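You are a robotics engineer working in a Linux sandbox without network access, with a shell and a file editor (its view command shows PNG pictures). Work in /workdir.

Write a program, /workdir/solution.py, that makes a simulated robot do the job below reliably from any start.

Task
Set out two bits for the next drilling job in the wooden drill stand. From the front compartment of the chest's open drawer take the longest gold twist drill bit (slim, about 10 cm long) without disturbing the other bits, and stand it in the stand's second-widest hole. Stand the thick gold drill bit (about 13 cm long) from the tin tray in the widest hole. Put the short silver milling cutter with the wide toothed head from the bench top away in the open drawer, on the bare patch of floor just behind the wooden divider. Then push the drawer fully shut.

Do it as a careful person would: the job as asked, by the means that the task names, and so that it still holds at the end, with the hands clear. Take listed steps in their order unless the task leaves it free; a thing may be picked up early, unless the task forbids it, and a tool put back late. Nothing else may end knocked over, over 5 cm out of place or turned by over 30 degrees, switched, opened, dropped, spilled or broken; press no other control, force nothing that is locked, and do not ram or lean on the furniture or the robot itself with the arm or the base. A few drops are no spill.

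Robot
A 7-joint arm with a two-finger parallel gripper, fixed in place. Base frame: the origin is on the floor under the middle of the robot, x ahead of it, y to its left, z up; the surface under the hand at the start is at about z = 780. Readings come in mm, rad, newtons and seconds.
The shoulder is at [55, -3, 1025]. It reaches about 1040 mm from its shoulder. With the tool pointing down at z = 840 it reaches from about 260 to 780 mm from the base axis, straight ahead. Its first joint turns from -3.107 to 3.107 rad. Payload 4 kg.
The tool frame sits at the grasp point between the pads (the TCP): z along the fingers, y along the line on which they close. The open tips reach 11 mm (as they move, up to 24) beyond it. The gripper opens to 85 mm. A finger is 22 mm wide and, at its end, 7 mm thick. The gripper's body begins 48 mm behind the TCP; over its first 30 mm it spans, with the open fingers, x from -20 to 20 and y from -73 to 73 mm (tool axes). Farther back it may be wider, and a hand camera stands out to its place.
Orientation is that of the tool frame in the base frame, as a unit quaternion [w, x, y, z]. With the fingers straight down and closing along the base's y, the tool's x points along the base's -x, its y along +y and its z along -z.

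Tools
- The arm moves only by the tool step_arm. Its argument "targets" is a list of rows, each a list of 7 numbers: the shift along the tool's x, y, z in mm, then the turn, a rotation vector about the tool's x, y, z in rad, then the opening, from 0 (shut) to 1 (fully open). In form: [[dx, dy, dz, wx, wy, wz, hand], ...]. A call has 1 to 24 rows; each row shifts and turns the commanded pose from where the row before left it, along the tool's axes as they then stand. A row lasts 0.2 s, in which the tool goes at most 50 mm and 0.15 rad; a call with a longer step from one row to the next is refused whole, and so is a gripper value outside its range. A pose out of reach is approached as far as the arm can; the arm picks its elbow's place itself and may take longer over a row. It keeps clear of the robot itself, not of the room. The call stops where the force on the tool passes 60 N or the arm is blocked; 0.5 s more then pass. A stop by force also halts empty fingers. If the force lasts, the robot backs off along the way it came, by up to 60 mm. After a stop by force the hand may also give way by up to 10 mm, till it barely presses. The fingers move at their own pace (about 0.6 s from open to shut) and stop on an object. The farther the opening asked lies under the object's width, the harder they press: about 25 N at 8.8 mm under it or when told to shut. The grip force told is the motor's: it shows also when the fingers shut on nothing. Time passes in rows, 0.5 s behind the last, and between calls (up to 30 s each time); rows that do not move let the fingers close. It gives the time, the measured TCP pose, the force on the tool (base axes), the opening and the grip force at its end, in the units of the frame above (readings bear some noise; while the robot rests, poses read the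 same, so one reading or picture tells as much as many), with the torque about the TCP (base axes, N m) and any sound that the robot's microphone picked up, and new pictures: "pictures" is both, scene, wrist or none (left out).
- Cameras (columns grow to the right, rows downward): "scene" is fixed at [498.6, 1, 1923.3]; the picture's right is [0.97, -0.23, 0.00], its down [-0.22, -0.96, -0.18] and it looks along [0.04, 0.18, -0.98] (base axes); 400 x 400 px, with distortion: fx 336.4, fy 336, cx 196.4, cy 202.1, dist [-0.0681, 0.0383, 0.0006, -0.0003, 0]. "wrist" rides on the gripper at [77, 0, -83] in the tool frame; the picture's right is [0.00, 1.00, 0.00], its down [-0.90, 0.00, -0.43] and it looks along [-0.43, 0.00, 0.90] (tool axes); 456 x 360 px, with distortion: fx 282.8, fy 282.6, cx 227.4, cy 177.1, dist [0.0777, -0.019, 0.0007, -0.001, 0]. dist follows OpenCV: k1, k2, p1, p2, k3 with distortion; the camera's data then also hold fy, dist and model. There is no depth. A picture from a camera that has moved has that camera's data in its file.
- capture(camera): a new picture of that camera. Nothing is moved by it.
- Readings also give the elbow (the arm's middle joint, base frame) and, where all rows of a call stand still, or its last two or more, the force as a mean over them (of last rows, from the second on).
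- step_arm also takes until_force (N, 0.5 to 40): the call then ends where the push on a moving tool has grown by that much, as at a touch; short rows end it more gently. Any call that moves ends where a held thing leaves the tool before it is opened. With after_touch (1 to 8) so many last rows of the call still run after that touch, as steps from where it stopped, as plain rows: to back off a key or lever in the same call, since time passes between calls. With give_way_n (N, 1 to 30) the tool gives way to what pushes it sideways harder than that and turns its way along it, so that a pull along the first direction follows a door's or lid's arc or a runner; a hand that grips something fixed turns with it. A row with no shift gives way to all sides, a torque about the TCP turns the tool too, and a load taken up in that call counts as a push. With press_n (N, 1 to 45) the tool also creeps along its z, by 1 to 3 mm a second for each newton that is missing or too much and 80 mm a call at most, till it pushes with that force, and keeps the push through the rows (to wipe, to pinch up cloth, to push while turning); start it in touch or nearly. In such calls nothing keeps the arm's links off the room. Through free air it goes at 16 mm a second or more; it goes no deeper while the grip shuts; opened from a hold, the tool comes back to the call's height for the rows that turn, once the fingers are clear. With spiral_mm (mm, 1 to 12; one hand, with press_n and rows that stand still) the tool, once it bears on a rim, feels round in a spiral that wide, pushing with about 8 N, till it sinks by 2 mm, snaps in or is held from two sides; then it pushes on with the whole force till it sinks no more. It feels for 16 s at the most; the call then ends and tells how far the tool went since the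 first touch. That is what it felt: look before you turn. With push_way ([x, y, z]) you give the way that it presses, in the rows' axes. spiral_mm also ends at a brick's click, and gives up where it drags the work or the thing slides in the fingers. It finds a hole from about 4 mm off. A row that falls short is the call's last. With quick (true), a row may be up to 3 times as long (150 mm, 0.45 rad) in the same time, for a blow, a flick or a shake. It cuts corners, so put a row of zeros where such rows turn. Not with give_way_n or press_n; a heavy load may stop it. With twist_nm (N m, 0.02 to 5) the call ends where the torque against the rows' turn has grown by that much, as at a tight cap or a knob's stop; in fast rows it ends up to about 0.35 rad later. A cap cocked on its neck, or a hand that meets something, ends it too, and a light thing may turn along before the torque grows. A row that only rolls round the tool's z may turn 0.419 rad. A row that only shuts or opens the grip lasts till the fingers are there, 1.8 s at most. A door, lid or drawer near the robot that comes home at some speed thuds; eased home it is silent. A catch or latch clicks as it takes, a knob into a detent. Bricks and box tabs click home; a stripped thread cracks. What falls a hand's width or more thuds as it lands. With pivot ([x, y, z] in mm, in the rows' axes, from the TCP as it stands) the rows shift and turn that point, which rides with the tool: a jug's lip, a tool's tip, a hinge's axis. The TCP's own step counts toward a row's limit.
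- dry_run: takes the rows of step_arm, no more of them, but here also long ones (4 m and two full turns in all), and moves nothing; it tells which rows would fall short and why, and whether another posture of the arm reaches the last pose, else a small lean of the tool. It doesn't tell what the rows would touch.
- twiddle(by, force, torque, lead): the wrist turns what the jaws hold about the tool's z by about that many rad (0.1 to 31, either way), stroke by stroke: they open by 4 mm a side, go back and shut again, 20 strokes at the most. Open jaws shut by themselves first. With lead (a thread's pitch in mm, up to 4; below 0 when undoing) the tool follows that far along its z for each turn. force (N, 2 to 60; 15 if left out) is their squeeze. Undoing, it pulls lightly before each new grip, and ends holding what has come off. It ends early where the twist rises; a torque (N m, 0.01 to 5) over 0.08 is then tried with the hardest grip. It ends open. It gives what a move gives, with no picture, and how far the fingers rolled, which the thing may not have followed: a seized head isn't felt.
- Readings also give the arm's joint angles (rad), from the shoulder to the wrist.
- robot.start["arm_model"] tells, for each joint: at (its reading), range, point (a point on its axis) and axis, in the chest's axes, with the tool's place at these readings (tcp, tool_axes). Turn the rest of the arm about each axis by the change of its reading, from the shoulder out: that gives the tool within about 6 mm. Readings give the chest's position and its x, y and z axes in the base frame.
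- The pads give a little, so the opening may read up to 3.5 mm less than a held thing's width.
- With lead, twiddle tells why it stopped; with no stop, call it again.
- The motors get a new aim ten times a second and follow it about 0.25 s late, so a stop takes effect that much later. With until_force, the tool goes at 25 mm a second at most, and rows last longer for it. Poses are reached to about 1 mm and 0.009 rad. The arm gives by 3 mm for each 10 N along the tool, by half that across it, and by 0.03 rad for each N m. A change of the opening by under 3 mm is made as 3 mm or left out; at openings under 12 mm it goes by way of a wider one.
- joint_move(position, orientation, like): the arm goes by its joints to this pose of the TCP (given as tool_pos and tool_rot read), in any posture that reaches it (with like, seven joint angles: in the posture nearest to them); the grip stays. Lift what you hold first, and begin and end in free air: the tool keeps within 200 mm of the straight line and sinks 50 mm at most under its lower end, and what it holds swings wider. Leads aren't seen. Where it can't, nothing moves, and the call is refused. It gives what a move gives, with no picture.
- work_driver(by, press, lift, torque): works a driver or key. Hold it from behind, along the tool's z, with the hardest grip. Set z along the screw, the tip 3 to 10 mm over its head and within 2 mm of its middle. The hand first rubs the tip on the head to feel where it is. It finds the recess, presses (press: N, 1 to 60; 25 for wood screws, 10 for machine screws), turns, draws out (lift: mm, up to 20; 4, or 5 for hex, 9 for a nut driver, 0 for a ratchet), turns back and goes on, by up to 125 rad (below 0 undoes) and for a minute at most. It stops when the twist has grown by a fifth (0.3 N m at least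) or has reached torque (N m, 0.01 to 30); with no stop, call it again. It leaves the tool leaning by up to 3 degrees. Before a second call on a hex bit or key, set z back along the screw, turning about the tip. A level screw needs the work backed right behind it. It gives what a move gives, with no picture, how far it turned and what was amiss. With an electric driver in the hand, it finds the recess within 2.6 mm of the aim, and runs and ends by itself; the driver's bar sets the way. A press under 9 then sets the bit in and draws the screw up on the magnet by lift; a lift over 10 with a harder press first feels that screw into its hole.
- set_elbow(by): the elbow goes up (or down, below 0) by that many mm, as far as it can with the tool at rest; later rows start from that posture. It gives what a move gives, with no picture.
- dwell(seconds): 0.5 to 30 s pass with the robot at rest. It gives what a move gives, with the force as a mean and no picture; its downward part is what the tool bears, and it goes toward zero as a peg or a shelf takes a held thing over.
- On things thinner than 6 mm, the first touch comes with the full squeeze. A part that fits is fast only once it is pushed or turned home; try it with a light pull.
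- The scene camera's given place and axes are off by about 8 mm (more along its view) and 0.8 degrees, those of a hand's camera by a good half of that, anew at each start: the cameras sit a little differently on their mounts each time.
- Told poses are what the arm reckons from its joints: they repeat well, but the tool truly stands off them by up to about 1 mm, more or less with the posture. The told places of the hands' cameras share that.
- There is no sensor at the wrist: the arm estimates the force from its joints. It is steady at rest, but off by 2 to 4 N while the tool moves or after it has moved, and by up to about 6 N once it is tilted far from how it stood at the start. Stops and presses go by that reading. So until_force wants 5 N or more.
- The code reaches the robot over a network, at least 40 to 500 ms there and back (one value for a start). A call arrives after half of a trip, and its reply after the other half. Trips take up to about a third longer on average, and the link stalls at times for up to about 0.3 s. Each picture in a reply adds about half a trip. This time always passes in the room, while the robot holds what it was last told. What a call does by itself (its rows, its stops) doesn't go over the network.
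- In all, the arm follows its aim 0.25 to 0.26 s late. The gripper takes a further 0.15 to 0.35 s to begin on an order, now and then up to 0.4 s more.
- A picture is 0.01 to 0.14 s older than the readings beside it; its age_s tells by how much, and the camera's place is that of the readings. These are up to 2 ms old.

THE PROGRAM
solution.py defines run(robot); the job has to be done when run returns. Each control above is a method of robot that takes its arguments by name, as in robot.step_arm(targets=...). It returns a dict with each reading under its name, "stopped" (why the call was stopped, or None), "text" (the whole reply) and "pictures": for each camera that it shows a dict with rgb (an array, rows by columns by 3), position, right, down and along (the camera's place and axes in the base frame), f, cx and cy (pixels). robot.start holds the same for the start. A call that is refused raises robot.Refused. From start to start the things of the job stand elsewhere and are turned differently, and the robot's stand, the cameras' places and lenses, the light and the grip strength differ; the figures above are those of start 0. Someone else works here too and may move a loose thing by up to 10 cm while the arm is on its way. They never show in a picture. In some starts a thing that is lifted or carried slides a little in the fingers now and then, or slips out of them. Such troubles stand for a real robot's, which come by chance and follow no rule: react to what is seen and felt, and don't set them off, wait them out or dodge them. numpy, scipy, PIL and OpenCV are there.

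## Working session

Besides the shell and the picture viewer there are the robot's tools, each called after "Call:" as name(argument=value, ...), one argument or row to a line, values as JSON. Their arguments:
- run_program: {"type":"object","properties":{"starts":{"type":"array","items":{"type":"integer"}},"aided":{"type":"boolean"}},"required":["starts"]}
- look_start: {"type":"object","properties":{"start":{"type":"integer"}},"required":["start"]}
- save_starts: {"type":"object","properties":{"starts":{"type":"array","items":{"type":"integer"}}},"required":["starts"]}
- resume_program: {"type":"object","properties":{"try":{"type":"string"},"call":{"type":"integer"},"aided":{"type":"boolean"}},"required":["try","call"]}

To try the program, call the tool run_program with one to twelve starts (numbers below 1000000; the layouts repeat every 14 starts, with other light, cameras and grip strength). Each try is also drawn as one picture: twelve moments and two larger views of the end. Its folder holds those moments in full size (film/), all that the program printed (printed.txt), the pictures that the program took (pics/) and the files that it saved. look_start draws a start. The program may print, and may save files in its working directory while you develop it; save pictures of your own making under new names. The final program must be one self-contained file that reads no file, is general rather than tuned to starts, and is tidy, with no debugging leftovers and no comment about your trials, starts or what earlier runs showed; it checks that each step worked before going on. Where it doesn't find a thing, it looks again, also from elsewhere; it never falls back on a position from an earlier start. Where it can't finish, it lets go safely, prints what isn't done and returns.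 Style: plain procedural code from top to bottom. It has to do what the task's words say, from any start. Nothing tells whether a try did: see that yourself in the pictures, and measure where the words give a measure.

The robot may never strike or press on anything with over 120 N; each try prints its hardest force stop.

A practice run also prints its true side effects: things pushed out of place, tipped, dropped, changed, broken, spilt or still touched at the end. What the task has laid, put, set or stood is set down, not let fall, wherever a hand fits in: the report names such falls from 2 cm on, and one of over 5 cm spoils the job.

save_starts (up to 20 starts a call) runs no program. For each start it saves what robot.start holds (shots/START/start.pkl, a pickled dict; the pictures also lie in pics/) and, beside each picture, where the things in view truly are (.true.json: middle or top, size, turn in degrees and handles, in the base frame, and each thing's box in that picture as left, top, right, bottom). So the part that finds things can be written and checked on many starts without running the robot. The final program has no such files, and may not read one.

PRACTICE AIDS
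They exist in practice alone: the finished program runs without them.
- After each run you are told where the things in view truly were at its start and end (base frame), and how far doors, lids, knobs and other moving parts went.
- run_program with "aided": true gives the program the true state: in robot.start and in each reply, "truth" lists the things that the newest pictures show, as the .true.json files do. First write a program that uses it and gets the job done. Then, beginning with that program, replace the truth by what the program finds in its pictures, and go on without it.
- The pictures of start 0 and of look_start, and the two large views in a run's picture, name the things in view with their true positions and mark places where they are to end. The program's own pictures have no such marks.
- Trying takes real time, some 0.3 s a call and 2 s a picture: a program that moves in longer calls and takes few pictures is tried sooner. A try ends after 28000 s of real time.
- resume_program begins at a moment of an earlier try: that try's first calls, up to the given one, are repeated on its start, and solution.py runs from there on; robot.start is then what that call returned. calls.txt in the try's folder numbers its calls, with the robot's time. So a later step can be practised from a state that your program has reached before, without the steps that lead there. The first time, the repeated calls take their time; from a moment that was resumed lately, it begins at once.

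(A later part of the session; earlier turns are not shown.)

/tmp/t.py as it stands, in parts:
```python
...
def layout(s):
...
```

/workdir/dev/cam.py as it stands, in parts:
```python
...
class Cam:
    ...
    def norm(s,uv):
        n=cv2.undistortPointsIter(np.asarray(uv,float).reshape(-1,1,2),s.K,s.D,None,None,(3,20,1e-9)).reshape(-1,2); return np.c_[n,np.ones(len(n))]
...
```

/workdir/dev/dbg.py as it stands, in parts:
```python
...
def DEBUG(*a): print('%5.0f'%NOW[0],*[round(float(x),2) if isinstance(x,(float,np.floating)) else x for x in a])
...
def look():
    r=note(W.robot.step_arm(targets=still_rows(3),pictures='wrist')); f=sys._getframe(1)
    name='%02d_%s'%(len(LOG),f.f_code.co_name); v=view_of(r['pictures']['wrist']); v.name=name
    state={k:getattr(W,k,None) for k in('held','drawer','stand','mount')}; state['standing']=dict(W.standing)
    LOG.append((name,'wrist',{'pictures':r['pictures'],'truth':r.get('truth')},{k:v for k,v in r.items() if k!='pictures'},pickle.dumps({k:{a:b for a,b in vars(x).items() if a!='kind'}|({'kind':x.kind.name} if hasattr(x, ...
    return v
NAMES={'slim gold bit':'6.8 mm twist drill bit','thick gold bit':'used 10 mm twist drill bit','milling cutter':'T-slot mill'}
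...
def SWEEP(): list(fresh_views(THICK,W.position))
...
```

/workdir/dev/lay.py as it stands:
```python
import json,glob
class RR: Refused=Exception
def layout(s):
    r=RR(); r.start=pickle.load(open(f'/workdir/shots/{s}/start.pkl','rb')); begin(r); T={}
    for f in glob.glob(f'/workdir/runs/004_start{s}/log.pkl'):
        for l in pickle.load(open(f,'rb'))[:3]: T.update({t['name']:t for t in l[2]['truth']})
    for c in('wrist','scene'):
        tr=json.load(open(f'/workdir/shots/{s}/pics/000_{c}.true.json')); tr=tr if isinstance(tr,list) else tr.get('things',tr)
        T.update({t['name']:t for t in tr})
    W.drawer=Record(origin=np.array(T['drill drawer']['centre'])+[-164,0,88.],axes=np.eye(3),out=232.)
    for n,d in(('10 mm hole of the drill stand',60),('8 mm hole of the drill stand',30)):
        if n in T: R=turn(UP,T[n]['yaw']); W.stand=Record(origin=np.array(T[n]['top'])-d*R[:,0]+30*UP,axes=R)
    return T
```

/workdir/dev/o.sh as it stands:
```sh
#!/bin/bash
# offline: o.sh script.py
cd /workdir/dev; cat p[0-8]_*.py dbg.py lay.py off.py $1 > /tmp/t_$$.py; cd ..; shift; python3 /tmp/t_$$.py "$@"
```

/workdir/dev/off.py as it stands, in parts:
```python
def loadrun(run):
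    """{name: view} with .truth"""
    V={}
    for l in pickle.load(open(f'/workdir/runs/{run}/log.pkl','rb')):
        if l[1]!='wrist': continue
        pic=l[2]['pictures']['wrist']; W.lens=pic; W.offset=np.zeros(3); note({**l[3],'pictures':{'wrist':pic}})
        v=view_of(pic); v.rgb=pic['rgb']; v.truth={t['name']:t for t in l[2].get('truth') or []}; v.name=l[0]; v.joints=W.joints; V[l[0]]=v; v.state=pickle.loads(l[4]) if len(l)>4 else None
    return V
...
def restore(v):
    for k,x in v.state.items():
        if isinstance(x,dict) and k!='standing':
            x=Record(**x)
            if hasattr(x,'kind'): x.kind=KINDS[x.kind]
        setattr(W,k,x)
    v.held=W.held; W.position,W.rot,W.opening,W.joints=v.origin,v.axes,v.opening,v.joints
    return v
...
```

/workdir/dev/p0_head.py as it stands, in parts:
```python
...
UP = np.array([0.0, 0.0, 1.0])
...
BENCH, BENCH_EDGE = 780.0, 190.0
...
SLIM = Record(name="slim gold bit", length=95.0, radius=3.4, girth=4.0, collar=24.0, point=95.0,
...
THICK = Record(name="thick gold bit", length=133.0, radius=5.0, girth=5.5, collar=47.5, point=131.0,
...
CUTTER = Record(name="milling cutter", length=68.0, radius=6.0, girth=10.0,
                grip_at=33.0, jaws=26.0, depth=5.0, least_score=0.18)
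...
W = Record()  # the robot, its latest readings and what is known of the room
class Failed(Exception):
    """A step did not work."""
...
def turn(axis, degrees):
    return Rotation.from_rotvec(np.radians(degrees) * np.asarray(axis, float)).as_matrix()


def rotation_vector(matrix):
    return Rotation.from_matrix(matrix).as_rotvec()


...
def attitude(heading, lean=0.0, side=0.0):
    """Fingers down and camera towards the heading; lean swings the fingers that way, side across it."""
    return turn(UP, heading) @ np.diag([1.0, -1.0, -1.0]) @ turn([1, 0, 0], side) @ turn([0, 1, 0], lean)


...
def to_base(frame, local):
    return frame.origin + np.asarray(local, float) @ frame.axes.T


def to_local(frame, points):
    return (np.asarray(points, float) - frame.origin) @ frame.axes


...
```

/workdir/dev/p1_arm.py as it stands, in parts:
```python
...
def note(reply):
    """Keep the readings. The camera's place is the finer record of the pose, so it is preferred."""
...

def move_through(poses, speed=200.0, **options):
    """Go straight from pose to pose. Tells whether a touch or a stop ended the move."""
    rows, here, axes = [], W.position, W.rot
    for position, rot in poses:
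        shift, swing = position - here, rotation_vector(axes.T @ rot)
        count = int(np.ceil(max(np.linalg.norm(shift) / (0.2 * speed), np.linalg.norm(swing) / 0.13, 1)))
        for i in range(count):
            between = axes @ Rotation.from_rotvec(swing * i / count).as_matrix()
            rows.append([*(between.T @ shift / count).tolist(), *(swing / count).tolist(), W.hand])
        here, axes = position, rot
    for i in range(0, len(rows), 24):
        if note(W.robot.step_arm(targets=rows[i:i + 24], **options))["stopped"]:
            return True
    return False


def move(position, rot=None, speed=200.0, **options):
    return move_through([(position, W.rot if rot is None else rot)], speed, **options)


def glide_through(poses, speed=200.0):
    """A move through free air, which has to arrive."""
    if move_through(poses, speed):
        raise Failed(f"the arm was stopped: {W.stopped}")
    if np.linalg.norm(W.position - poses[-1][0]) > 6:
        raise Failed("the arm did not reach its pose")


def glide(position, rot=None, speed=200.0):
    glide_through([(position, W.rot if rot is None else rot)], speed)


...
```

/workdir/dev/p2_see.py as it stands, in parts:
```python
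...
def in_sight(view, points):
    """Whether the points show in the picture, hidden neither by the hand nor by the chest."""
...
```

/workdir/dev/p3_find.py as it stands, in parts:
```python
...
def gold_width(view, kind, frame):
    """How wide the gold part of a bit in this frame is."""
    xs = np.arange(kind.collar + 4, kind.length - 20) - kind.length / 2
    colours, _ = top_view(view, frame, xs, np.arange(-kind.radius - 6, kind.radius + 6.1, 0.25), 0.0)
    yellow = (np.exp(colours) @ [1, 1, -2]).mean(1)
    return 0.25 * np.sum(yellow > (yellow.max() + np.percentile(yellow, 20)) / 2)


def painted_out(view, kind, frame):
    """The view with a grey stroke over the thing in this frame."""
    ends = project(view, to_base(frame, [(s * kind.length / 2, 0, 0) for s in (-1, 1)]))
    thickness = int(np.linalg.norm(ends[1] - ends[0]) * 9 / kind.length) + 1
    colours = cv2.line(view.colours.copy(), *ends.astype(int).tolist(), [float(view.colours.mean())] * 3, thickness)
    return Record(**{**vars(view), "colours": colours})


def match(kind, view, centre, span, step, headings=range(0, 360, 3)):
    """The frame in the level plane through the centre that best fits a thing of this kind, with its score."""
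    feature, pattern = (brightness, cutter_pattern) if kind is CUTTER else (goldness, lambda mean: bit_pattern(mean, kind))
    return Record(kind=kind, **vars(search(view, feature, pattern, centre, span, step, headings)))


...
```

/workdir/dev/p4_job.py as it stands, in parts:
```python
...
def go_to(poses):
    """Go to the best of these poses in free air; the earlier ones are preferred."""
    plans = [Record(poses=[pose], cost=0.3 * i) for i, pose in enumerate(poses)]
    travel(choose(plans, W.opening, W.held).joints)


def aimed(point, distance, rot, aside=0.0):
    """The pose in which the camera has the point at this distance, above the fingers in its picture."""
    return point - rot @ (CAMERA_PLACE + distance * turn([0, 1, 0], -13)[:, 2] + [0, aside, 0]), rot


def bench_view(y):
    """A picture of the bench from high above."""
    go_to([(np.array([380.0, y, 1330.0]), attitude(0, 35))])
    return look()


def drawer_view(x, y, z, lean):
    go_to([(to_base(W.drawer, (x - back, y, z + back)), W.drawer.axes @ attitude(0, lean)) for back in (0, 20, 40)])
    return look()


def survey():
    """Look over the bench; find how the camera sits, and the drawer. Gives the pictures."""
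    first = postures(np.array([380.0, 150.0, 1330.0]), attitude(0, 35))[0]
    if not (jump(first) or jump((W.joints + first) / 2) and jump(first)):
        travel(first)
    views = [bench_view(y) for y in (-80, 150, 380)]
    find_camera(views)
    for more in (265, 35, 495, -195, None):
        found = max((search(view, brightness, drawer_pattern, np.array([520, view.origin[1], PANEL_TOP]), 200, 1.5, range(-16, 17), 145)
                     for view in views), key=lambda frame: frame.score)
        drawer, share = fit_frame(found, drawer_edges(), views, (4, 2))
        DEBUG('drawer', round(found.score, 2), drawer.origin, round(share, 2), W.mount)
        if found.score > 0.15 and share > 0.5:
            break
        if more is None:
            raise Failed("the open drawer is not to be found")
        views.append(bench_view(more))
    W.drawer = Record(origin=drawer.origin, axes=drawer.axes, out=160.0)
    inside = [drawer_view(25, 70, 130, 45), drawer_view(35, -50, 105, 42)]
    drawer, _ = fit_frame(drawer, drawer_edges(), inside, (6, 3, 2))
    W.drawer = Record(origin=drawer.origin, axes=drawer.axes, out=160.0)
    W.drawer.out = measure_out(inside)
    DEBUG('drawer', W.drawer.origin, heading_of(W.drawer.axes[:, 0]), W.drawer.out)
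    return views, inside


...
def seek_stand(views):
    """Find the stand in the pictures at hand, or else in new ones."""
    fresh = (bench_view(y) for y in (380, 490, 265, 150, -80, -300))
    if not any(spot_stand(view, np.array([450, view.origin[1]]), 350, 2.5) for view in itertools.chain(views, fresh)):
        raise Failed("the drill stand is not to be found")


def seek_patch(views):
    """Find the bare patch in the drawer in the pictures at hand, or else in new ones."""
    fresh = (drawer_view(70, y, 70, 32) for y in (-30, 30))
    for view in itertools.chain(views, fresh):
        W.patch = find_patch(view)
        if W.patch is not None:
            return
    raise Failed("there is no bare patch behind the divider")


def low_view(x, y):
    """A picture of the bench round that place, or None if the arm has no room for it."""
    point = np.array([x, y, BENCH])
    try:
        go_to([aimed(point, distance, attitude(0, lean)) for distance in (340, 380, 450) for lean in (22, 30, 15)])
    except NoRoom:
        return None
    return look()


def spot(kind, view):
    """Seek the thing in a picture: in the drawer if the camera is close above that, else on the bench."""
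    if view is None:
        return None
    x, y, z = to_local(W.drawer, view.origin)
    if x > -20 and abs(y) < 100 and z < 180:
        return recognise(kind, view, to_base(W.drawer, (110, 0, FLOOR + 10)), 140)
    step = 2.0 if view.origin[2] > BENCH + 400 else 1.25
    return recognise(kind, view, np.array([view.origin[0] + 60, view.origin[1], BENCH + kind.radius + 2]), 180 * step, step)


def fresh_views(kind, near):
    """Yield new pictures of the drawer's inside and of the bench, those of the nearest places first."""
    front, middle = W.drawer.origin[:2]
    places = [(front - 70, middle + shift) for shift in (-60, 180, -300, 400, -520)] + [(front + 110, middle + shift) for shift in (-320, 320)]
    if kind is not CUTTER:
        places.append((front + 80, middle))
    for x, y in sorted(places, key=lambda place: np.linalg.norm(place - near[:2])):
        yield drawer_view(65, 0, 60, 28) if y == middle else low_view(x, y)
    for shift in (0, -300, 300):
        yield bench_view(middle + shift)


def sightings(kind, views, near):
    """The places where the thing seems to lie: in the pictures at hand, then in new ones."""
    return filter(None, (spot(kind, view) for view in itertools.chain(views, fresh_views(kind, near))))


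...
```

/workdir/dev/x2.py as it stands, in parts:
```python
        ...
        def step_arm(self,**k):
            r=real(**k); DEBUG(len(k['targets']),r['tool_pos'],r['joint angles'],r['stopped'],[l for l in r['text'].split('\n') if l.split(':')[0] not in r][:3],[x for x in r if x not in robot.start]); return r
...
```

```bash
cd /workdir/dev; python3 - <<'E'
s=open('p1_arm.py').read()
a=s.index('def move_through('); b=s.index('def move(')
s=s[:a]+'''def move_through(poses, speed=200.0, **options):
    """Go straight from pose to pose. Tells whether a touch or a stop ended the move."""
    rows, places, here, axes = [], [], W.position, W.rot
    for position, rot in poses:
        shift, swing = position - here, rotation_vector(axes.T @ rot)
        count = int(np.ceil(max(np.linalg.norm(shift) / (0.2 * speed), np.linalg.norm(swing) / 0.13, 1)))
        for i in range(count):
            turned = axes @ Rotation.from_rotvec(swing * i / count).as_matrix()
            rows.append([*(turned.T @ shift / count).tolist(), *(swing / count).tolist(), W.hand])
            places.append(here + shift * (i + 1) / count)
        here, axes = position, rot
    for i in range(0, len(rows), 24):
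        if note(W.robot.step_arm(targets=rows[i:i + 24], **options))["stopped"]:
            return True
        if np.linalg.norm(W.position - places[i:i + 24][-1]) > 20:
            raise Failed("the arm did not reach its pose")
    return False


'''+s[b:]
a=s.index('    if move_through(poses, speed):'); b=s.index('def glide(')
s=s[:a]+'''    if move_through(poses, speed) or np.linalg.norm(W.position - poses[-1][0]) > 4 and move_through(poses[-1:], speed):
        raise Failed(f"the arm was {W.stopped}")


'''+s[b:]
open('p1_arm.py','w').write(s)
s=open('p4_job.py').read()
s=s.replace('''    go_to([(np.array([380.0, y, 1330.0]), attitude(0, 35))])
''','''    go_to([(np.array([380.0, y, z]), attitude(0, 35)) for z in (1330.0, 1270.0, 1210.0)])
''')
a=s.index('def low_view('); b=s.index('def spot(')
s=s[:a]+'''def low_view(x, y):
    """A picture of the bench round that place."""
    go_to([aimed(np.array([x, y, BENCH]), distance, attitude(0, lean)) for distance in (340, 380, 450) for lean in (22, 30, 15)])
    return look()


def tour(stops):
    """Yield a picture per stop (a function that takes one, and its arguments), save where the arm has no room."""
    for take_view, *arguments in stops:
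        try:
            yield take_view(*arguments)
        except NoRoom:
            continue


'''+s[b:]
s=s.replace('''    if view is None:
        return None
''','')
a=s.index('def fresh_views('); b=s.index('def sightings(')
s=s[:a]+'''def fresh_views(kind, near):
    """New pictures of the bench and of the drawer's inside, those of the nearest places first."""
    front, middle = W.drawer.origin[:2]
    places = [(-70, -60), (-70, 180), (-70, -280), (-70, 400), (110, -320), (110, 320)] + ([] if kind is CUTTER else [(80, 0)])
    places.sort(key=lambda place: np.linalg.norm(place - to_local(W.drawer, near)[:2]))
    close = [(low_view, front + x, middle + y) if y else (drawer_view, 65, 0, 60, 28) for x, y in places]
    return tour(close + [(bench_view, middle + y) for y in (0, -300, 300)] + close[:2])


'''+s[b:]
s=s.replace("fresh = (bench_view(y) for y in (380, 490, 265, 150, -80, -300))","fresh = tour((bench_view, y) for y in (380, 490, 265, 150, -80, -300))")
s=s.replace("fresh = (drawer_view(70, y, 70, 32) for y in (-30, 30))","fresh = tour((drawer_view, 70, y, 70, 32) for y in (-30, 30))")
s=s.replace("\n        SWEEP()","")
# order: tour first
a=s.index('def tour('); b=s.index('def spot(')
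t=s[a:b]; s=s[:a]+s[b:]
a=s.index('def low_view('); b=s.index('def spot(')
lv=s[a:b]; s=s[:a]+s[b:]
a=s.index('def survey(')
s=s[:a]+lv+t+s[a:]
open('p4_job.py','w').write(s)
E
cat > t10.py <<'E'
import sys
layout(0); DEBUG=lambda *a:None
kind={'c':CUTTER,'t':THICK,'s':SLIM}[sys.argv[1]]; R=[]
for run in sorted(os.listdir('runs')) if (os:=__import__('os')) else 0:
    if not run.startswith('027'): continue
    V=loadrun(run); restore(list(V.values())[-1]); T={}
    for v in V.values(): T.update(v.truth)
    c=np.array(T[NAMES[kind.name]]['centre']); tr=[]; fa=[]
    for n,v in V.items():
        if 'drawer_view' in n: continue
        step = 2.0 if v.origin[2] > BENCH + 400 else 1.25
        centre=np.array([v.origin[0] + 60, v.origin[1], BENCH + kind.radius + 2])
        f=Record(origin=c,axes=turn(UP,T[NAMES[kind.name]]['yaw']))
        if c[2]<900 and in_sight(v,to_base(f,[(-kind.length/2,0,0),(kind.length/2,0,0)])).all():
            m=match(kind,v,c,50 if kind is THICK else 15,step); tr.append('%s%.2f'%(n[3],m.score)+('!' if kind is CUTTER and m.axes[:,0]@f.axes[:,0]<.9 else ''))
        w=v
        if c[2]<900:
            for dy in (-8,0,8): w=painted_out(w,kind,Record(origin=to_base(f,(0,dy,0)),axes=f.axes))
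        m=match(kind,w,centre,180*step,step)
        if m.score>0.6*kind.least_score: fa.append('%s%.2f@%d,%d'%(n[3],m.score,*(m.origin[:2]-W.drawer.origin[:2]))+('' if kind is CUTTER else 'w%.1f'%gold_width(v,kind,m)))
    print(run[4:],'true',*tr,'| false',*fa)
E
(./o.sh t10.py c > /tmp/c.txt 2>&1 &  ./o.sh t10.py t > /tmp/t.txt 2>&1; wait); cat /tmp/c.txt /tmp/t.txt
```

```text
start11 true b0.38 b0.41 b0.34 l0.47 b0.40 b0.37 | false b0.23@79,-381 b0.28@164,378 b0.28@159,353 l0.21@35,-246 l0.25@-108,207 l0.33@37,-249 l0.26@45,-358 l0.33@158,375 l0.20@-87,181 l0.15@35,-710 b0.27@165,378 b0.24@127,-353
start12 true b0.37 b0.31 b0.29 l0.35 l0.39 b0.34 b0.35 | false b0.27@124,-354 b0.27@159,376 b0.30@-337,-21 l0.22@33,-247 l0.24@-99,228 l0.30@36,-248 l0.27@126,-351 l0.34@158,374 l0.21@-102,206 l0.17@-300,-406 b0.29@158,375 b0.24@122,-352
start13 true b0.30 b0.36 l0.41 l0.39 b0.32 | false b0.22@121,-351 b0.25@-103,209 b0.29@157,377 l0.23@-294,-203 l0.23@-105,189 l0.32@36,-249 l0.27@127,-354 l0.36@159,375 l0.19@-78,267 l0.22@-294,-395 b0.29@160,377 b0.24@44,-357
start5 true b0.29 b0.26 l0.32 b0.26 | false b0.24@127,-353 b0.27@126,-353 b0.27@-37,233 l0.24@31,-249 l0.23@-27,231 l0.16@32,-251 l0.27@44,-359 l0.28@136,487 l0.26@-144,264 l0.19@-295,-379 b0.25@132,360 b0.26@44,-358
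start6 true b0.17 b0.15 l0.23 b0.16 | false b0.37@368,-412 b0.26@124,-355 b0.28@-42,234 l0.16@-364,-99 l0.22@-34,236 l0.26@34,-250 l0.27@128,-351 l0.28@135,487 l0.23@-153,265 l0.13@35,-702 b0.26@128,-353 b0.25@128,-352
start7 true b0.26 l0.32 l0.38 b0.24 | false b0.40@367,-412 b0.26@125,-355 b0.29@151,375 l0.19@-366,-101 l0.25@-104,183 l0.32@37,-249 l0.27@127,-353 l0.30@157,374 l0.19@-104,192 l0.13@38,-359 b0.29@157,349 b0.32@-283,-110
start8 true b0.30 b0.28 b0.33 l0.42 l0.42 | false b0.26@120,-352 b0.29@-108,225 b0.31@-107,213 l0.25@32,-245 l0.36@-108,214 l0.33@36,-249 l0.28@44,-361 l0.32@156,376 l0.22@-143,202
start9 true b0.26 b0.30 l0.34 b0.28 | false b0.26@384,-415 b0.24@125,-356 b0.27@150,352 l0.22@34,-246 l0.20@-76,203 l0.28@33,-249 l0.27@126,-352 l0.27@134,486 l0.20@-62,283 l0.17@-298,-380 b0.27@125,-356 b0.32@363,-394
start11 true b0.40 b0.41 l0.62 b0.42 b0.41 | false b0.21@-282,10w14.0 l0.21@-279,34w16.8 l0.19@-281,71w16.0 l0.20@-273,-403w16.2 l0.19@-279,293w16.5 l0.20@-273,-623w16.0
start12 true b0.39 b0.40 l0.63 b0.39 b0.38 | false b0.21@-286,23w14.8 l0.21@-281,43w16.2 l0.21@-282,76w16.2 l0.19@-275,-401w16.5 l0.20@-281,297w16.8 l0.21@-274,-618w15.8 b0.17@233,-126w9.2
start13 true b0.36 b0.36 l0.57 b0.32 b0.36 | false b0.19@-281,-555w14.5 b0.27@-288,-102w13.2 l0.23@-274,-169w15.8 l0.19@-282,276w15.8 l0.22@-283,-202w15.2 l0.33@231,130w11.2 l0.22@-281,288w16.5 l0.21@-275,-632w16.2 b0.22@-286,-231w14.2 b0.17@-280,-532w14.5
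start5 true b0.46 b0.43 l0.70 b0.41 | false b0.21@-286,-84w15.0 b0.21@-287,-345w13.5 b0.26@-287,-115w14.0 l0.21@-282,-169w16.2 l0.19@-282,69w16.5 l0.21@-281,-185w16.0 l0.19@-274,295w16.2 l0.20@-274,-628w16.5 b0.27@-286,-246w14.5 b0.17@231,-125w9.8
start6 true b0.44 l0.66 b0.48 | false b0.19@-284,-7w14.8 b0.31@-285,-242w14.0 b0.31@-284,-17w15.0 l0.21@-280,43w16.2 l0.24@-282,71w16.2 l0.29@-282,-196w15.8 l0.19@-273,293w16.2 l0.22@-273,-624w16.0 b0.29@-286,-244w13.8 b0.19@-283,-74w15.5
start7 true b0.49 l0.68 b0.49 | false b0.19@-289,-12w13.2 b0.18@135,-302w5.5 b0.27@-290,-48w13.5 l0.20@-282,36w16.0 l0.19@-283,62w16.0 l0.21@-283,-206w15.8 l0.17@-283,281w16.5 l0.19@-274,-635w16.0 b0.17@133,-301w7.2 b0.17@233,-133w9.0
start8 true b0.42 b0.42 l0.64 | false b0.19@-290,34w14.8 l0.18@-275,-153w16.2 l0.18@-276,89w16.0 l0.19@-275,-392w16.0 l0.17@-276,306w16.0
start9 true b0.42 b0.42 l0.64 b0.39 | false b0.18@231,-127w8.5 b0.22@-288,-316w14.2 b0.23@-288,-78w14.2 l0.21@-283,-158w16.2 l0.17@-274,87w16.0 l0.21@-283,-182w15.8 l0.17@-282,300w16.2 l0.18@-276,-612w16.5 b0.23@-288,-213w14.2
```

```bash
cd /workdir && ls dev && wc -l dev/p*.py dev/dbg.py
```

```text
a1.py
a2.py
a3.py
ba.py
base0.py
build.sh
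cal.py
cam.py
cor.pkl
cor2.pkl
dbg.py
dist.py
e1.py
fing.py
kin.py
lay.py
mont.py
o.sh
off.py
p0_head.py
p1_arm.py
p2_see.py
p3_find.py
p4_job.py
plane.py
show.py
sum.py
t0.py
t1.py
t10.py
t2.py
t3.py
t4.py
t5.py
t6.py
t7.py
t8.py
t9.py
t_route.py
t_st.py
tmp.png
x1.py
x2.py
zoom.py
  101 dev/p0_head.py
  322 dev/p1_arm.py
  184 dev/p2_see.py
  320 dev/p3_find.py
  526 dev/p4_job.py
   45 dev/plane.py
   40 dev/dbg.py
 1538 total
```

```bash
cd /workdir/dev && cat p0_head.py p1_arm.py
```

```text
"""Set two drill bits in the stand, put the cutter away in the drawer and shut the drawer.

Lengths are in mm and, unless a name says otherwise, in the robot's base frame. A pose is a
pair (position of the TCP, rotation matrix of the tool). Everything is found with the hand camera.
"""
import heapq
import itertools
from types import SimpleNamespace as Record

import cv2
import numpy as np
from scipy.ndimage import distance_transform_edt, gaussian_filter, map_coordinates
from scipy.optimize import least_squares
from scipy.spatial.transform import Rotation

UP = np.array([0.0, 0.0, 1.0])
BASE = Record(origin=np.zeros(3), axes=np.eye(3))
BENCH, BENCH_EDGE = 780.0, 190.0

# The hand, in the tool frame.
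CAMERA_PLACE = np.array([77.0, 0.0, -83.0])
CAMERA_AXES = np.array([[0.0, -0.90296, -0.42972], [1.0, 0.0, 0.0], [0.0, -0.42972, 0.90296]])
FULL_OPENING = 85.0
FINGER_HALF_WIDTH = 11.0

# The drawer, in its own frame: origin at the middle of the front panel's upper outer edge,
# x into the drawer, y to the left, z up.
PANEL_TOP, PANEL_HALF_WIDTH, PANEL_HEIGHT = BENCH + 359.0, 130.5, 142.0
INNER_FRONT, INNER_HALF_WIDTH, RIM, FLOOR = 22.0, 120.0, -4.0, -134.0
DEPTHS, ACROSS = np.arange(90.0, 250.0), np.arange(-112.0, 113.0)  # the part of its floor that is mapped

# The stand: a block with a row of five holes.
STAND_LENGTH, STAND_WIDTH, STAND_HEIGHT = 150.0, 50.0, 40.0
HOLE_PITCH, HOLE_DEPTH, HOLE_RADII = 30.0, 30.0, (5.25, 4.25, 3.45)
ENTRY_LEAN = 15.0  # degrees by which a bit leans while its butt finds the hole

# The things to move. Lengths along them count from the butt, the end of the shank; a thing's frame
# has its origin in its middle and x towards its tip or head. A bit is gold from its collar to its point.
# The fingers come with an opening of jaws and reach down to depth below its axis.
SLIM = Record(name="slim gold bit", length=95.0, radius=3.4, girth=4.0, collar=24.0, point=95.0,
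              grip_at=55.0, jaws=17.0, depth=3.5, hole=1, least_score=0.45, gold_widths=(5.6, 7.6))
THICK = Record(name="thick gold bit", length=133.0, radius=5.0, girth=5.5, collar=47.5, point=131.0,
               grip_at=60.0, jaws=22.0, depth=3.2, hole=0, least_score=0.28, gold_widths=(7.3, 12.0))
CUTTER = Record(name="milling cutter", length=68.0, radius=6.0, girth=10.0,
                grip_at=33.0, jaws=26.0, depth=5.0, least_score=0.18)
BUTT_ROUNDING = 1.0  # by so much the outline of a butt falls short of the shank's radius

W = Record()  # the robot, its latest readings and what is known of the room


class Failed(Exception):
    """A step did not work."""


class NoRoom(Failed):
    """The arm cannot get there, or not clear of the room."""


# ---------------------------------------------------------------- geometry

def unit(v):
    return v / np.linalg.norm(v, axis=-1, keepdims=True)


def turn(axis, degrees):
    return Rotation.from_rotvec(np.radians(degrees) * np.asarray(axis, float)).as_matrix()


def rotation_vector(matrix):
    return Rotation.from_matrix(matrix).as_rotvec()


def heading_of(v):
    return np.degrees(np.arctan2(v[1], v[0]))


def level(heading):
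    return turn(UP, heading)[:, 0]


def attitude(heading, lean=0.0, side=0.0):
    """Fingers down and camera towards the heading; lean swings the fingers that way, side across it."""
    return turn(UP, heading) @ np.diag([1.0, -1.0, -1.0]) @ turn([1, 0, 0], side) @ turn([0, 1, 0], lean)


def tip_reach(opening):
    """How far the fingertips stand beyond the TCP; they swing on an arc as they close."""
    return -32.5 + np.sqrt(57.0 ** 2 - (opening / 2 - 5.8) ** 2)


def to_base(frame, local):
    return frame.origin + np.asarray(local, float) @ frame.axes.T


def to_local(frame, points):
    return (np.asarray(points, float) - frame.origin) @ frame.axes


def hole_place(hole):
    """Where a hole, counted from the widest, lies in the stand's frame."""
    return np.array([(2 - hole) * HOLE_PITCH, 0.0, 0.0])

# ---------------------------------------------------------------- the arm and its clearance

def arm_model(start):
    model, chest = start["arm_model"], np.array(start["chest position"])
    axes = np.array(start["chest axes"]).T
    return Record(at=np.array(model["at"]), range=np.array(model["range"]),
                  points=np.array(model["point"]) @ axes.T + chest, axes=unit(np.array(model["axis"]) @ axes.T),
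                  tcp=axes @ model["tcp"] + chest,
                  tool=Rotation.from_matrix(axes @ np.array(model["tool_axes"]).T).as_matrix())


def forward(joints):
    """TCP, tool axes, joint points and joint axes for a stack of postures."""
    joints = np.atleast_2d(joints)
    count = len(joints)
    own = Rotation.from_rotvec(((joints - W.arm.at)[..., None] * W.arm.axes).reshape(-1, 3))
    own = own.as_matrix().reshape(count, 7, 3, 3)
    rot, shift = np.tile(np.eye(3), (count, 1, 1)), np.zeros((count, 3))
    points, axes = np.zeros((count, 7, 3)), np.zeros((count, 7, 3))
    for i in range(7):
        points[:, i] = rot @ W.arm.points[i] + shift
        axes[:, i] = rot @ W.arm.axes[i]
        rot = rot @ own[:, i]
        shift = points[:, i] - rot @ W.arm.points[i]
    return rot @ W.arm.tcp + shift, rot @ W.arm.tool, points, axes


def solve_posture(position, rot, seed):
    """The elbow-up posture near the seed that reaches the pose, or None."""
    joints, used = np.array(seed, float), [0, 1, 3, 4, 5, 6]
    joints[0] -= joints[2]
    joints[2] = 0.0
    for _ in range(30):
        tcp, tool, points, axes = (part[0] for part in forward(joints))
        error = np.r_[(position - tcp) / 300, rotation_vector(rot @ tool.T)]
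        if np.abs(error).max() < 1e-3:
            return joints if joints[3] > 0 else None
        jacobian = np.vstack([np.cross(axes, tcp - points).T / 300, axes.T])[:, used]
        step = jacobian.T @ np.linalg.solve(jacobian @ jacobian.T + 1e-4 * np.eye(6), error)
        joints[used] += step * min(1.0, 0.6 / np.abs(step).max())
    return None


def joint_margin(joints):
    return min((joints - W.arm.range[:, 0]).min(), (W.arm.range[:, 1] - joints).min())


def postures(position, rot):
    """The postures (wrist flipped or not) that reach the pose within the joints' ranges."""
    wrist = position - 309.0 * rot[:, 2] - W.arm.points[0]
    joints = solve_posture(position, rot, [np.arctan2(wrist[1], wrist[0]), 0.4, 0, 1.4, 0.1, 1.0, 0])
    if joints is None:
        return []
    flipped = joints + [0, 0, 0, 0, np.pi, -2 * joints[5], np.pi]
    wrapped = [(q + np.pi) % (2 * np.pi) - np.pi for q in (joints, flipped)]
    return [q for q in wrapped if joint_margin(q) > 0.06 and (q[5] > 0 or abs(q[4]) < 2)]


def hand_balls(opening):
    """Balls (x, y, z, radius) in the tool frame that cover the hand, save for its fingertips."""
    half = opening / 2
    balls = [(0, 0, z, r) for z, r in ((-88, 40), (-120, 39), (-155, 39), (-190, 39), (-225, 39), (-265, 45), (-309, 55))]
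    balls += [(84, 0, -100, 20), (60, 0, -120, 15), (66, 0, -152, 15)]
    for s in (-1, 1):
        balls += [(66, 33 * s, -152, 15), (-52, 10 * s, -96, 9), (-52, 10 * s, -119, 9)]
        for x in (-7, 7):
            balls += [(x, s * (53 + half / 4), -72, 11), (x, s * (36 + half / 2), -50, 12), (x, s * (17 + half), -27, 12)]
    return np.array(balls, float)


def tip_balls(opening, held):
    """Balls that cover the fingertips and what they hold."""
    half, reach = opening / 2, tip_reach(opening)
    balls = [(x * wide, s * (half + out), reach - back, r) for x in (-1, 1) for s in (-1, 1)
             for wide, out, back, r in ((7, 3, 4, 4), (4, 6, 16, 7.5), (4, 6, 28, 7.5))]
    if held is not None:
        balls += [(*(held.butt + s * held.along), held.kind.girth) for s in np.linspace(0, held.kind.length, 12)]
    return np.array(balls, float)


def chest_boxes(hollow):
    """The chest as boxes (frame, low corner, high corner); hollow leaves the drawer's inside free."""
    if W.drawer is None:
        return []
    wide, gap = PANEL_HALF_WIDTH, W.drawer.out
    parts = [((gap, -150, 6), (gap + 400, 150, 270)), ((gap, -150, -400), (gap + 400, 150, -PANEL_HEIGHT)),
             ((gap - 33, -65, 88), (gap, 65, 100)),  # the handle of the drawer above
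             ((-33, -65, -59), (0, 65, -47))]  # the drawer's own handle
    if hollow:
        parts += [((0, -wide, -PANEL_HEIGHT), (INNER_FRONT, wide, RIM)),
                  ((0, -wide, -PANEL_HEIGHT), (gap + 400, -INNER_HALF_WIDTH, RIM)),
                  ((0, INNER_HALF_WIDTH, -PANEL_HEIGHT), (gap + 400, wide, RIM))]
    else:
        parts += [((0, -wide, -PANEL_HEIGHT), (gap + 400, wide, 0))]
    return [(W.drawer, low, high) for low, high in parts]


def obstacles(working):
    """What no part of the hand may touch, and the surfaces that its fingertips may touch at work."""
    walls, floors = chest_boxes(hollow=working), [(BASE, (-2000, -2000, 0), (2000, 2000, BENCH + 12))]
    if W.drawer is not None:
        walls.append((W.drawer, (W.drawer.out, -2000, -400), (2000, 2000, -120)))  # things at the back of the bench
        floors.append((W.drawer, (0, -PANEL_HALF_WIDTH, -PANEL_HEIGHT), (600, PANEL_HALF_WIDTH, FLOOR + 25)))
    if W.stand is not None:
        corner = np.array([STAND_LENGTH / 2, STAND_WIDTH / 2, 0])
        floors.append((W.stand, -corner - STAND_HEIGHT * UP, corner))
        walls += [(W.stand, hole_place(hole) - (4, 4, 0), hole_place(hole) + (4, 4, height)) for hole, height in W.standing.items()]
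    return walls, floors


def ball_clearance(centres, radii, boxes):
    gaps = np.full(centres.shape[:-1], np.inf)
    for frame, low, high in boxes:
        local = to_local(frame, centres)
        outside = np.maximum(np.array(low) - local, local - np.array(high))
        distance = np.linalg.norm(np.maximum(outside, 0), axis=-1) + np.minimum(outside.max(-1), 0)
        gaps = np.minimum(gaps, distance - radii)
    return gaps.min()


def hand_clearance(tcp, tool, opening, held, working):
    """Least distance of the hand from the room, over a stack of poses."""
    walls, floors = obstacles(working)
    parts = ((hand_balls(opening), walls + floors), (tip_balls(opening, held), walls if working else walls + floors))
    return min(ball_clearance(tcp[:, None] + np.einsum("nij,kj->nki", tool, balls[:, :3]), balls[:, 3], boxes)
               for balls, boxes in parts)


def forearm_clearance(joints):
    points = forward(joints)[2]
    centres = points[:, None, 3] + np.linspace(0, 1, 7)[:, None] * (points[:, None, 5] - points[:, None, 3])
    return ball_clearance(centres, 52.0, sum(obstacles(False), []))


def clearance(joints):
    """Least distance of the arm, with the hand as it is, from the room, over a stack of postures."""
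    tcp, tool, _, _ = forward(joints)
    return min(hand_clearance(tcp, tool, W.opening, W.held, False), forearm_clearance(joints))


def between(poses):
    """The poses and some on the straight ways between them, as stacks of positions and axes."""
    tcp, tool = [poses[0][0]], [poses[0][1]]
    for (here, axes), (position, rot) in zip(poses, poses[1:]):
        shares = np.arange(1, 4)[:, None] / 3
        tcp += list(here + shares * (position - here))
        tool += list(axes @ Rotation.from_rotvec(shares * rotation_vector(axes.T @ rot)).as_matrix())
    return np.array(tcp), np.array(tool)


def follow(joints, poses):
    """The postures that the arm passes from this one through the poses, or None if it can't."""
    path = [joints]
    for position, rot in poses:
        joints = solve_posture(position, rot, joints)
        if joints is None or joint_margin(joints) < 0.04 or joints[5] * path[0][5] < 0.04 or np.abs(joints - path[-1]).max() > 1:
            return None
        path.append(joints)


def choose(plans, opening, held=None):
    """The plan that leaves hand and arm the most room for its cost, with the posture that it begins in.

    A plan holds poses, of which the first lies in free air, and a cost.
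    """
    for plan in plans:
        tcp, tool = between(plan.poses)
        plan.room = min(hand_clearance(tcp, tool, opening, held, True), hand_clearance(tcp[:1], tool[:1], opening, held, False) - 12, 20)
        plan.merit = 7 * np.sqrt(max(plan.room, 0)) - plan.cost
    best, best_score = None, -np.inf
    for plan in sorted((plan for plan in plans if plan.room > 0), key=lambda plan: -plan.merit):
        if plan.merit <= best_score:
            break
        for joints in postures(*plan.poses[0]):
            path = follow(joints, plan.poses)
            if path is None or forearm_clearance(path) < 15:
                continue
            cramped = max(0.25 - min(map(joint_margin, path)), 0) + max(0.4 - np.abs(path[:, 5]).min(), 0)
            score = plan.merit - 40 * cramped - 5 * (joints[5] < 0) - 3 * (abs(joints[4]) > 2)
            if score > best_score and route(W.joints, joints):
                best, best_score, plan.joints = plan, score, joints
    if best is None:
        raise NoRoom("the arm has no room there")
    return best


def leg_length(start, goal):
    return np.linalg.norm((goal - start) * [2, 2, 1, 2, 1, 1, 0.3]) + 0.3


def leg_risk(start, goal, wanted):
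    """Endless if a leg is not clear of the room; else the more, the nearer it takes a load to the bench's edge."""
    path = np.linspace(start, goal, int(np.abs(goal - start).max() / 0.05) + 2)
    if clearance(path) < wanted:
        return np.inf
    return 0.0 if W.held is None else max(BENCH_EDGE + 110 - forward(path)[0][:, 0].min(), 0) / 40


def route(start, goal):
    """Postures that lead clear of the room from start to goal, raised ones if need be; none if there is no way.

    The wrist is bent over to its other side only in the plane of the arm, where it does so smoothly.
    """
    wanted = min(25.0, clearance(np.array([start, goal])) - 3)
    flips = start[5] * goal[5] < 0
    if not flips and leg_risk(start, goal, wanted) == 0:
        return [goal]
    stops = [start, goal]
    if min(start[5], goal[5]) < 0:
        stops += [np.array([azimuth, 0.15, 0, 2.0, 0, wrist, 0]) for azimuth in (0.85, 1.1, 1.4, -0.7) for wrist in (0.45, -0.45)]
    ends = [q if q[5] > 0 else np.array([np.clip(q[0], -0.7, 1.1), 0, 0, 0, 0, 0, 0]) for q in (start, goal)]
    for middle in np.linspace(*ends, 3):
        for shoulder, elbow, wrist in ((-0.3, 1.55, 1.4), (-0.25, 1.9, 1.2), (0.1, 1.9, 0.8), (0.1, 1.2, 1.4), (0.4, 1.4, 1.1)):
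            stops += [np.array([middle[0], shoulder, 0, elbow, bend, wrist, middle[6]]) for bend in {0.0, middle[4]}]
    stops = stops[:2] + [q for q in stops[2:] if clearance(q) >= wanted]
    queue, done = [(0.0, [0], True)], set()
    while queue:
        cost, way, checked = heapq.heappop(queue)
        if way[-1] in done or cost == np.inf:
            continue
        if not checked:
            heapq.heappush(queue, (cost + leg_risk(stops[way[-2]], stops[way[-1]], wanted), way, True))
            continue
        if way[-1] == 1:
            return [stops[i] for i in way[1:]]
        done.add(way[-1])
        a = stops[way[-1]]
        for i, b in enumerate(stops):
            if i not in done and (a[5] * b[5] > 0 or np.allclose(np.delete(a, 5), np.delete(b, 5))):
                heapq.heappush(queue, (cost + leg_length(a, b), way + [i], False))
    return []


# ---------------------------------------------------------------- moving

def note(reply):
    """Keep the readings. The camera's place is the finer record of the pose, so it is preferred."""
    w, x, y, z = reply["tool_rot"]
    W.rot = Rotation.from_quat([x, y, z, w]).as_matrix()
    W.position = np.array(reply["tool_pos"]) + W.offset
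    W.joints, W.opening = np.array(reply["joint angles"]), reply["opening"]
    W.force, W.stopped = np.array(reply["ft_force"]), reply["stopped"]
    picture = (reply.get("pictures") or {}).get("wrist")
    if picture is not None:
        W.rot = told_axes(picture) @ CAMERA_AXES.T
        W.position = picture["position"] - W.rot @ CAMERA_PLACE
        W.offset += 0.3 * (W.position - reply["tool_pos"] - W.offset)
    return reply


def told_axes(picture):
    return Rotation.from_matrix(np.array([picture["right"], picture["down"], picture["along"]]).T).as_matrix()


def still_rows(count):
    return [[0.0] * 6 + [W.hand]] * count


def set_opening(opening):
    W.hand = float(np.clip(opening / FULL_OPENING, 0, 1))
    note(W.robot.step_arm(targets=still_rows(3)))


def move_through(poses, speed=200.0, **options):
    """Go straight from pose to pose. Tells whether a touch or a stop ended the move."""
    rows, places, here, axes = [], [], W.position, W.rot
    for position, rot in poses:
        shift, swing = position - here, rotation_vector(axes.T @ rot)
        count = int(np.ceil(max(np.linalg.norm(shift) / (0.2 * speed), np.linalg.norm(swing) / 0.13, 1)))
        for i in range(count):
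            turned = axes @ Rotation.from_rotvec(swing * i / count).as_matrix()
            rows.append([*(turned.T @ shift / count).tolist(), *(swing / count).tolist(), W.hand])
            places.append(here + shift * (i + 1) / count)
        here, axes = position, rot
    for i in range(0, len(rows), 24):
        if note(W.robot.step_arm(targets=rows[i:i + 24], **options))["stopped"]:
            return True
        if np.linalg.norm(W.position - places[i:i + 24][-1]) > 20:
            raise Failed("the arm did not reach its pose")
    return False


def move(position, rot=None, speed=200.0, **options):
    return move_through([(position, W.rot if rot is None else rot)], speed, **options)


def glide_through(poses, speed=200.0):
    """A move through free air, which has to arrive."""
    if move_through(poses, speed) or np.linalg.norm(W.position - poses[-1][0]) > 4 and move_through(poses[-1:], speed):
        raise Failed(f"the arm was {W.stopped}")


def glide(position, rot=None, speed=200.0):
    glide_through([(position, W.rot if rot is None else rot)], speed)


def jump(joints):
    """Go to a posture by the joints. Tells whether the arm found a way."""
    tcp, tool, _, _ = forward(joints)
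    x, y, z, w = Rotation.from_matrix(tool[0]).as_quat().tolist()
    try:
        reply = W.robot.joint_move(position=(tcp[0] - W.offset).tolist(), orientation=[w, x, y, z], like=joints.tolist())
    except W.robot.Refused:
        return False
    return not note(reply)["stopped"]


def travel(goal):
    """Go through free air to a posture: the tool follows the way that an even turn of the joints gives it."""
    here, poses = W.joints, []
    for stop in route(here, goal):
        tcp, tool, _, _ = forward(np.linspace(here, stop, 30))
        length = np.linalg.norm(np.diff(tcp, axis=0), axis=1).max() / 38
        angle = Rotation.from_matrix(tool[:-1].transpose(0, 2, 1) @ tool[1:]).magnitude().max() / 0.125
        tcp, tool, _, _ = forward(np.linspace(here, stop, int(29 * max(length, angle)) + 2)[1:])
        poses += zip(tcp, tool)
        here = stop
    glide_through(poses)
    if abs(W.joints[2]) > 0.2 and abs(W.joints[1]) > 0.2:
        note(W.robot.set_elbow(by=100))
```

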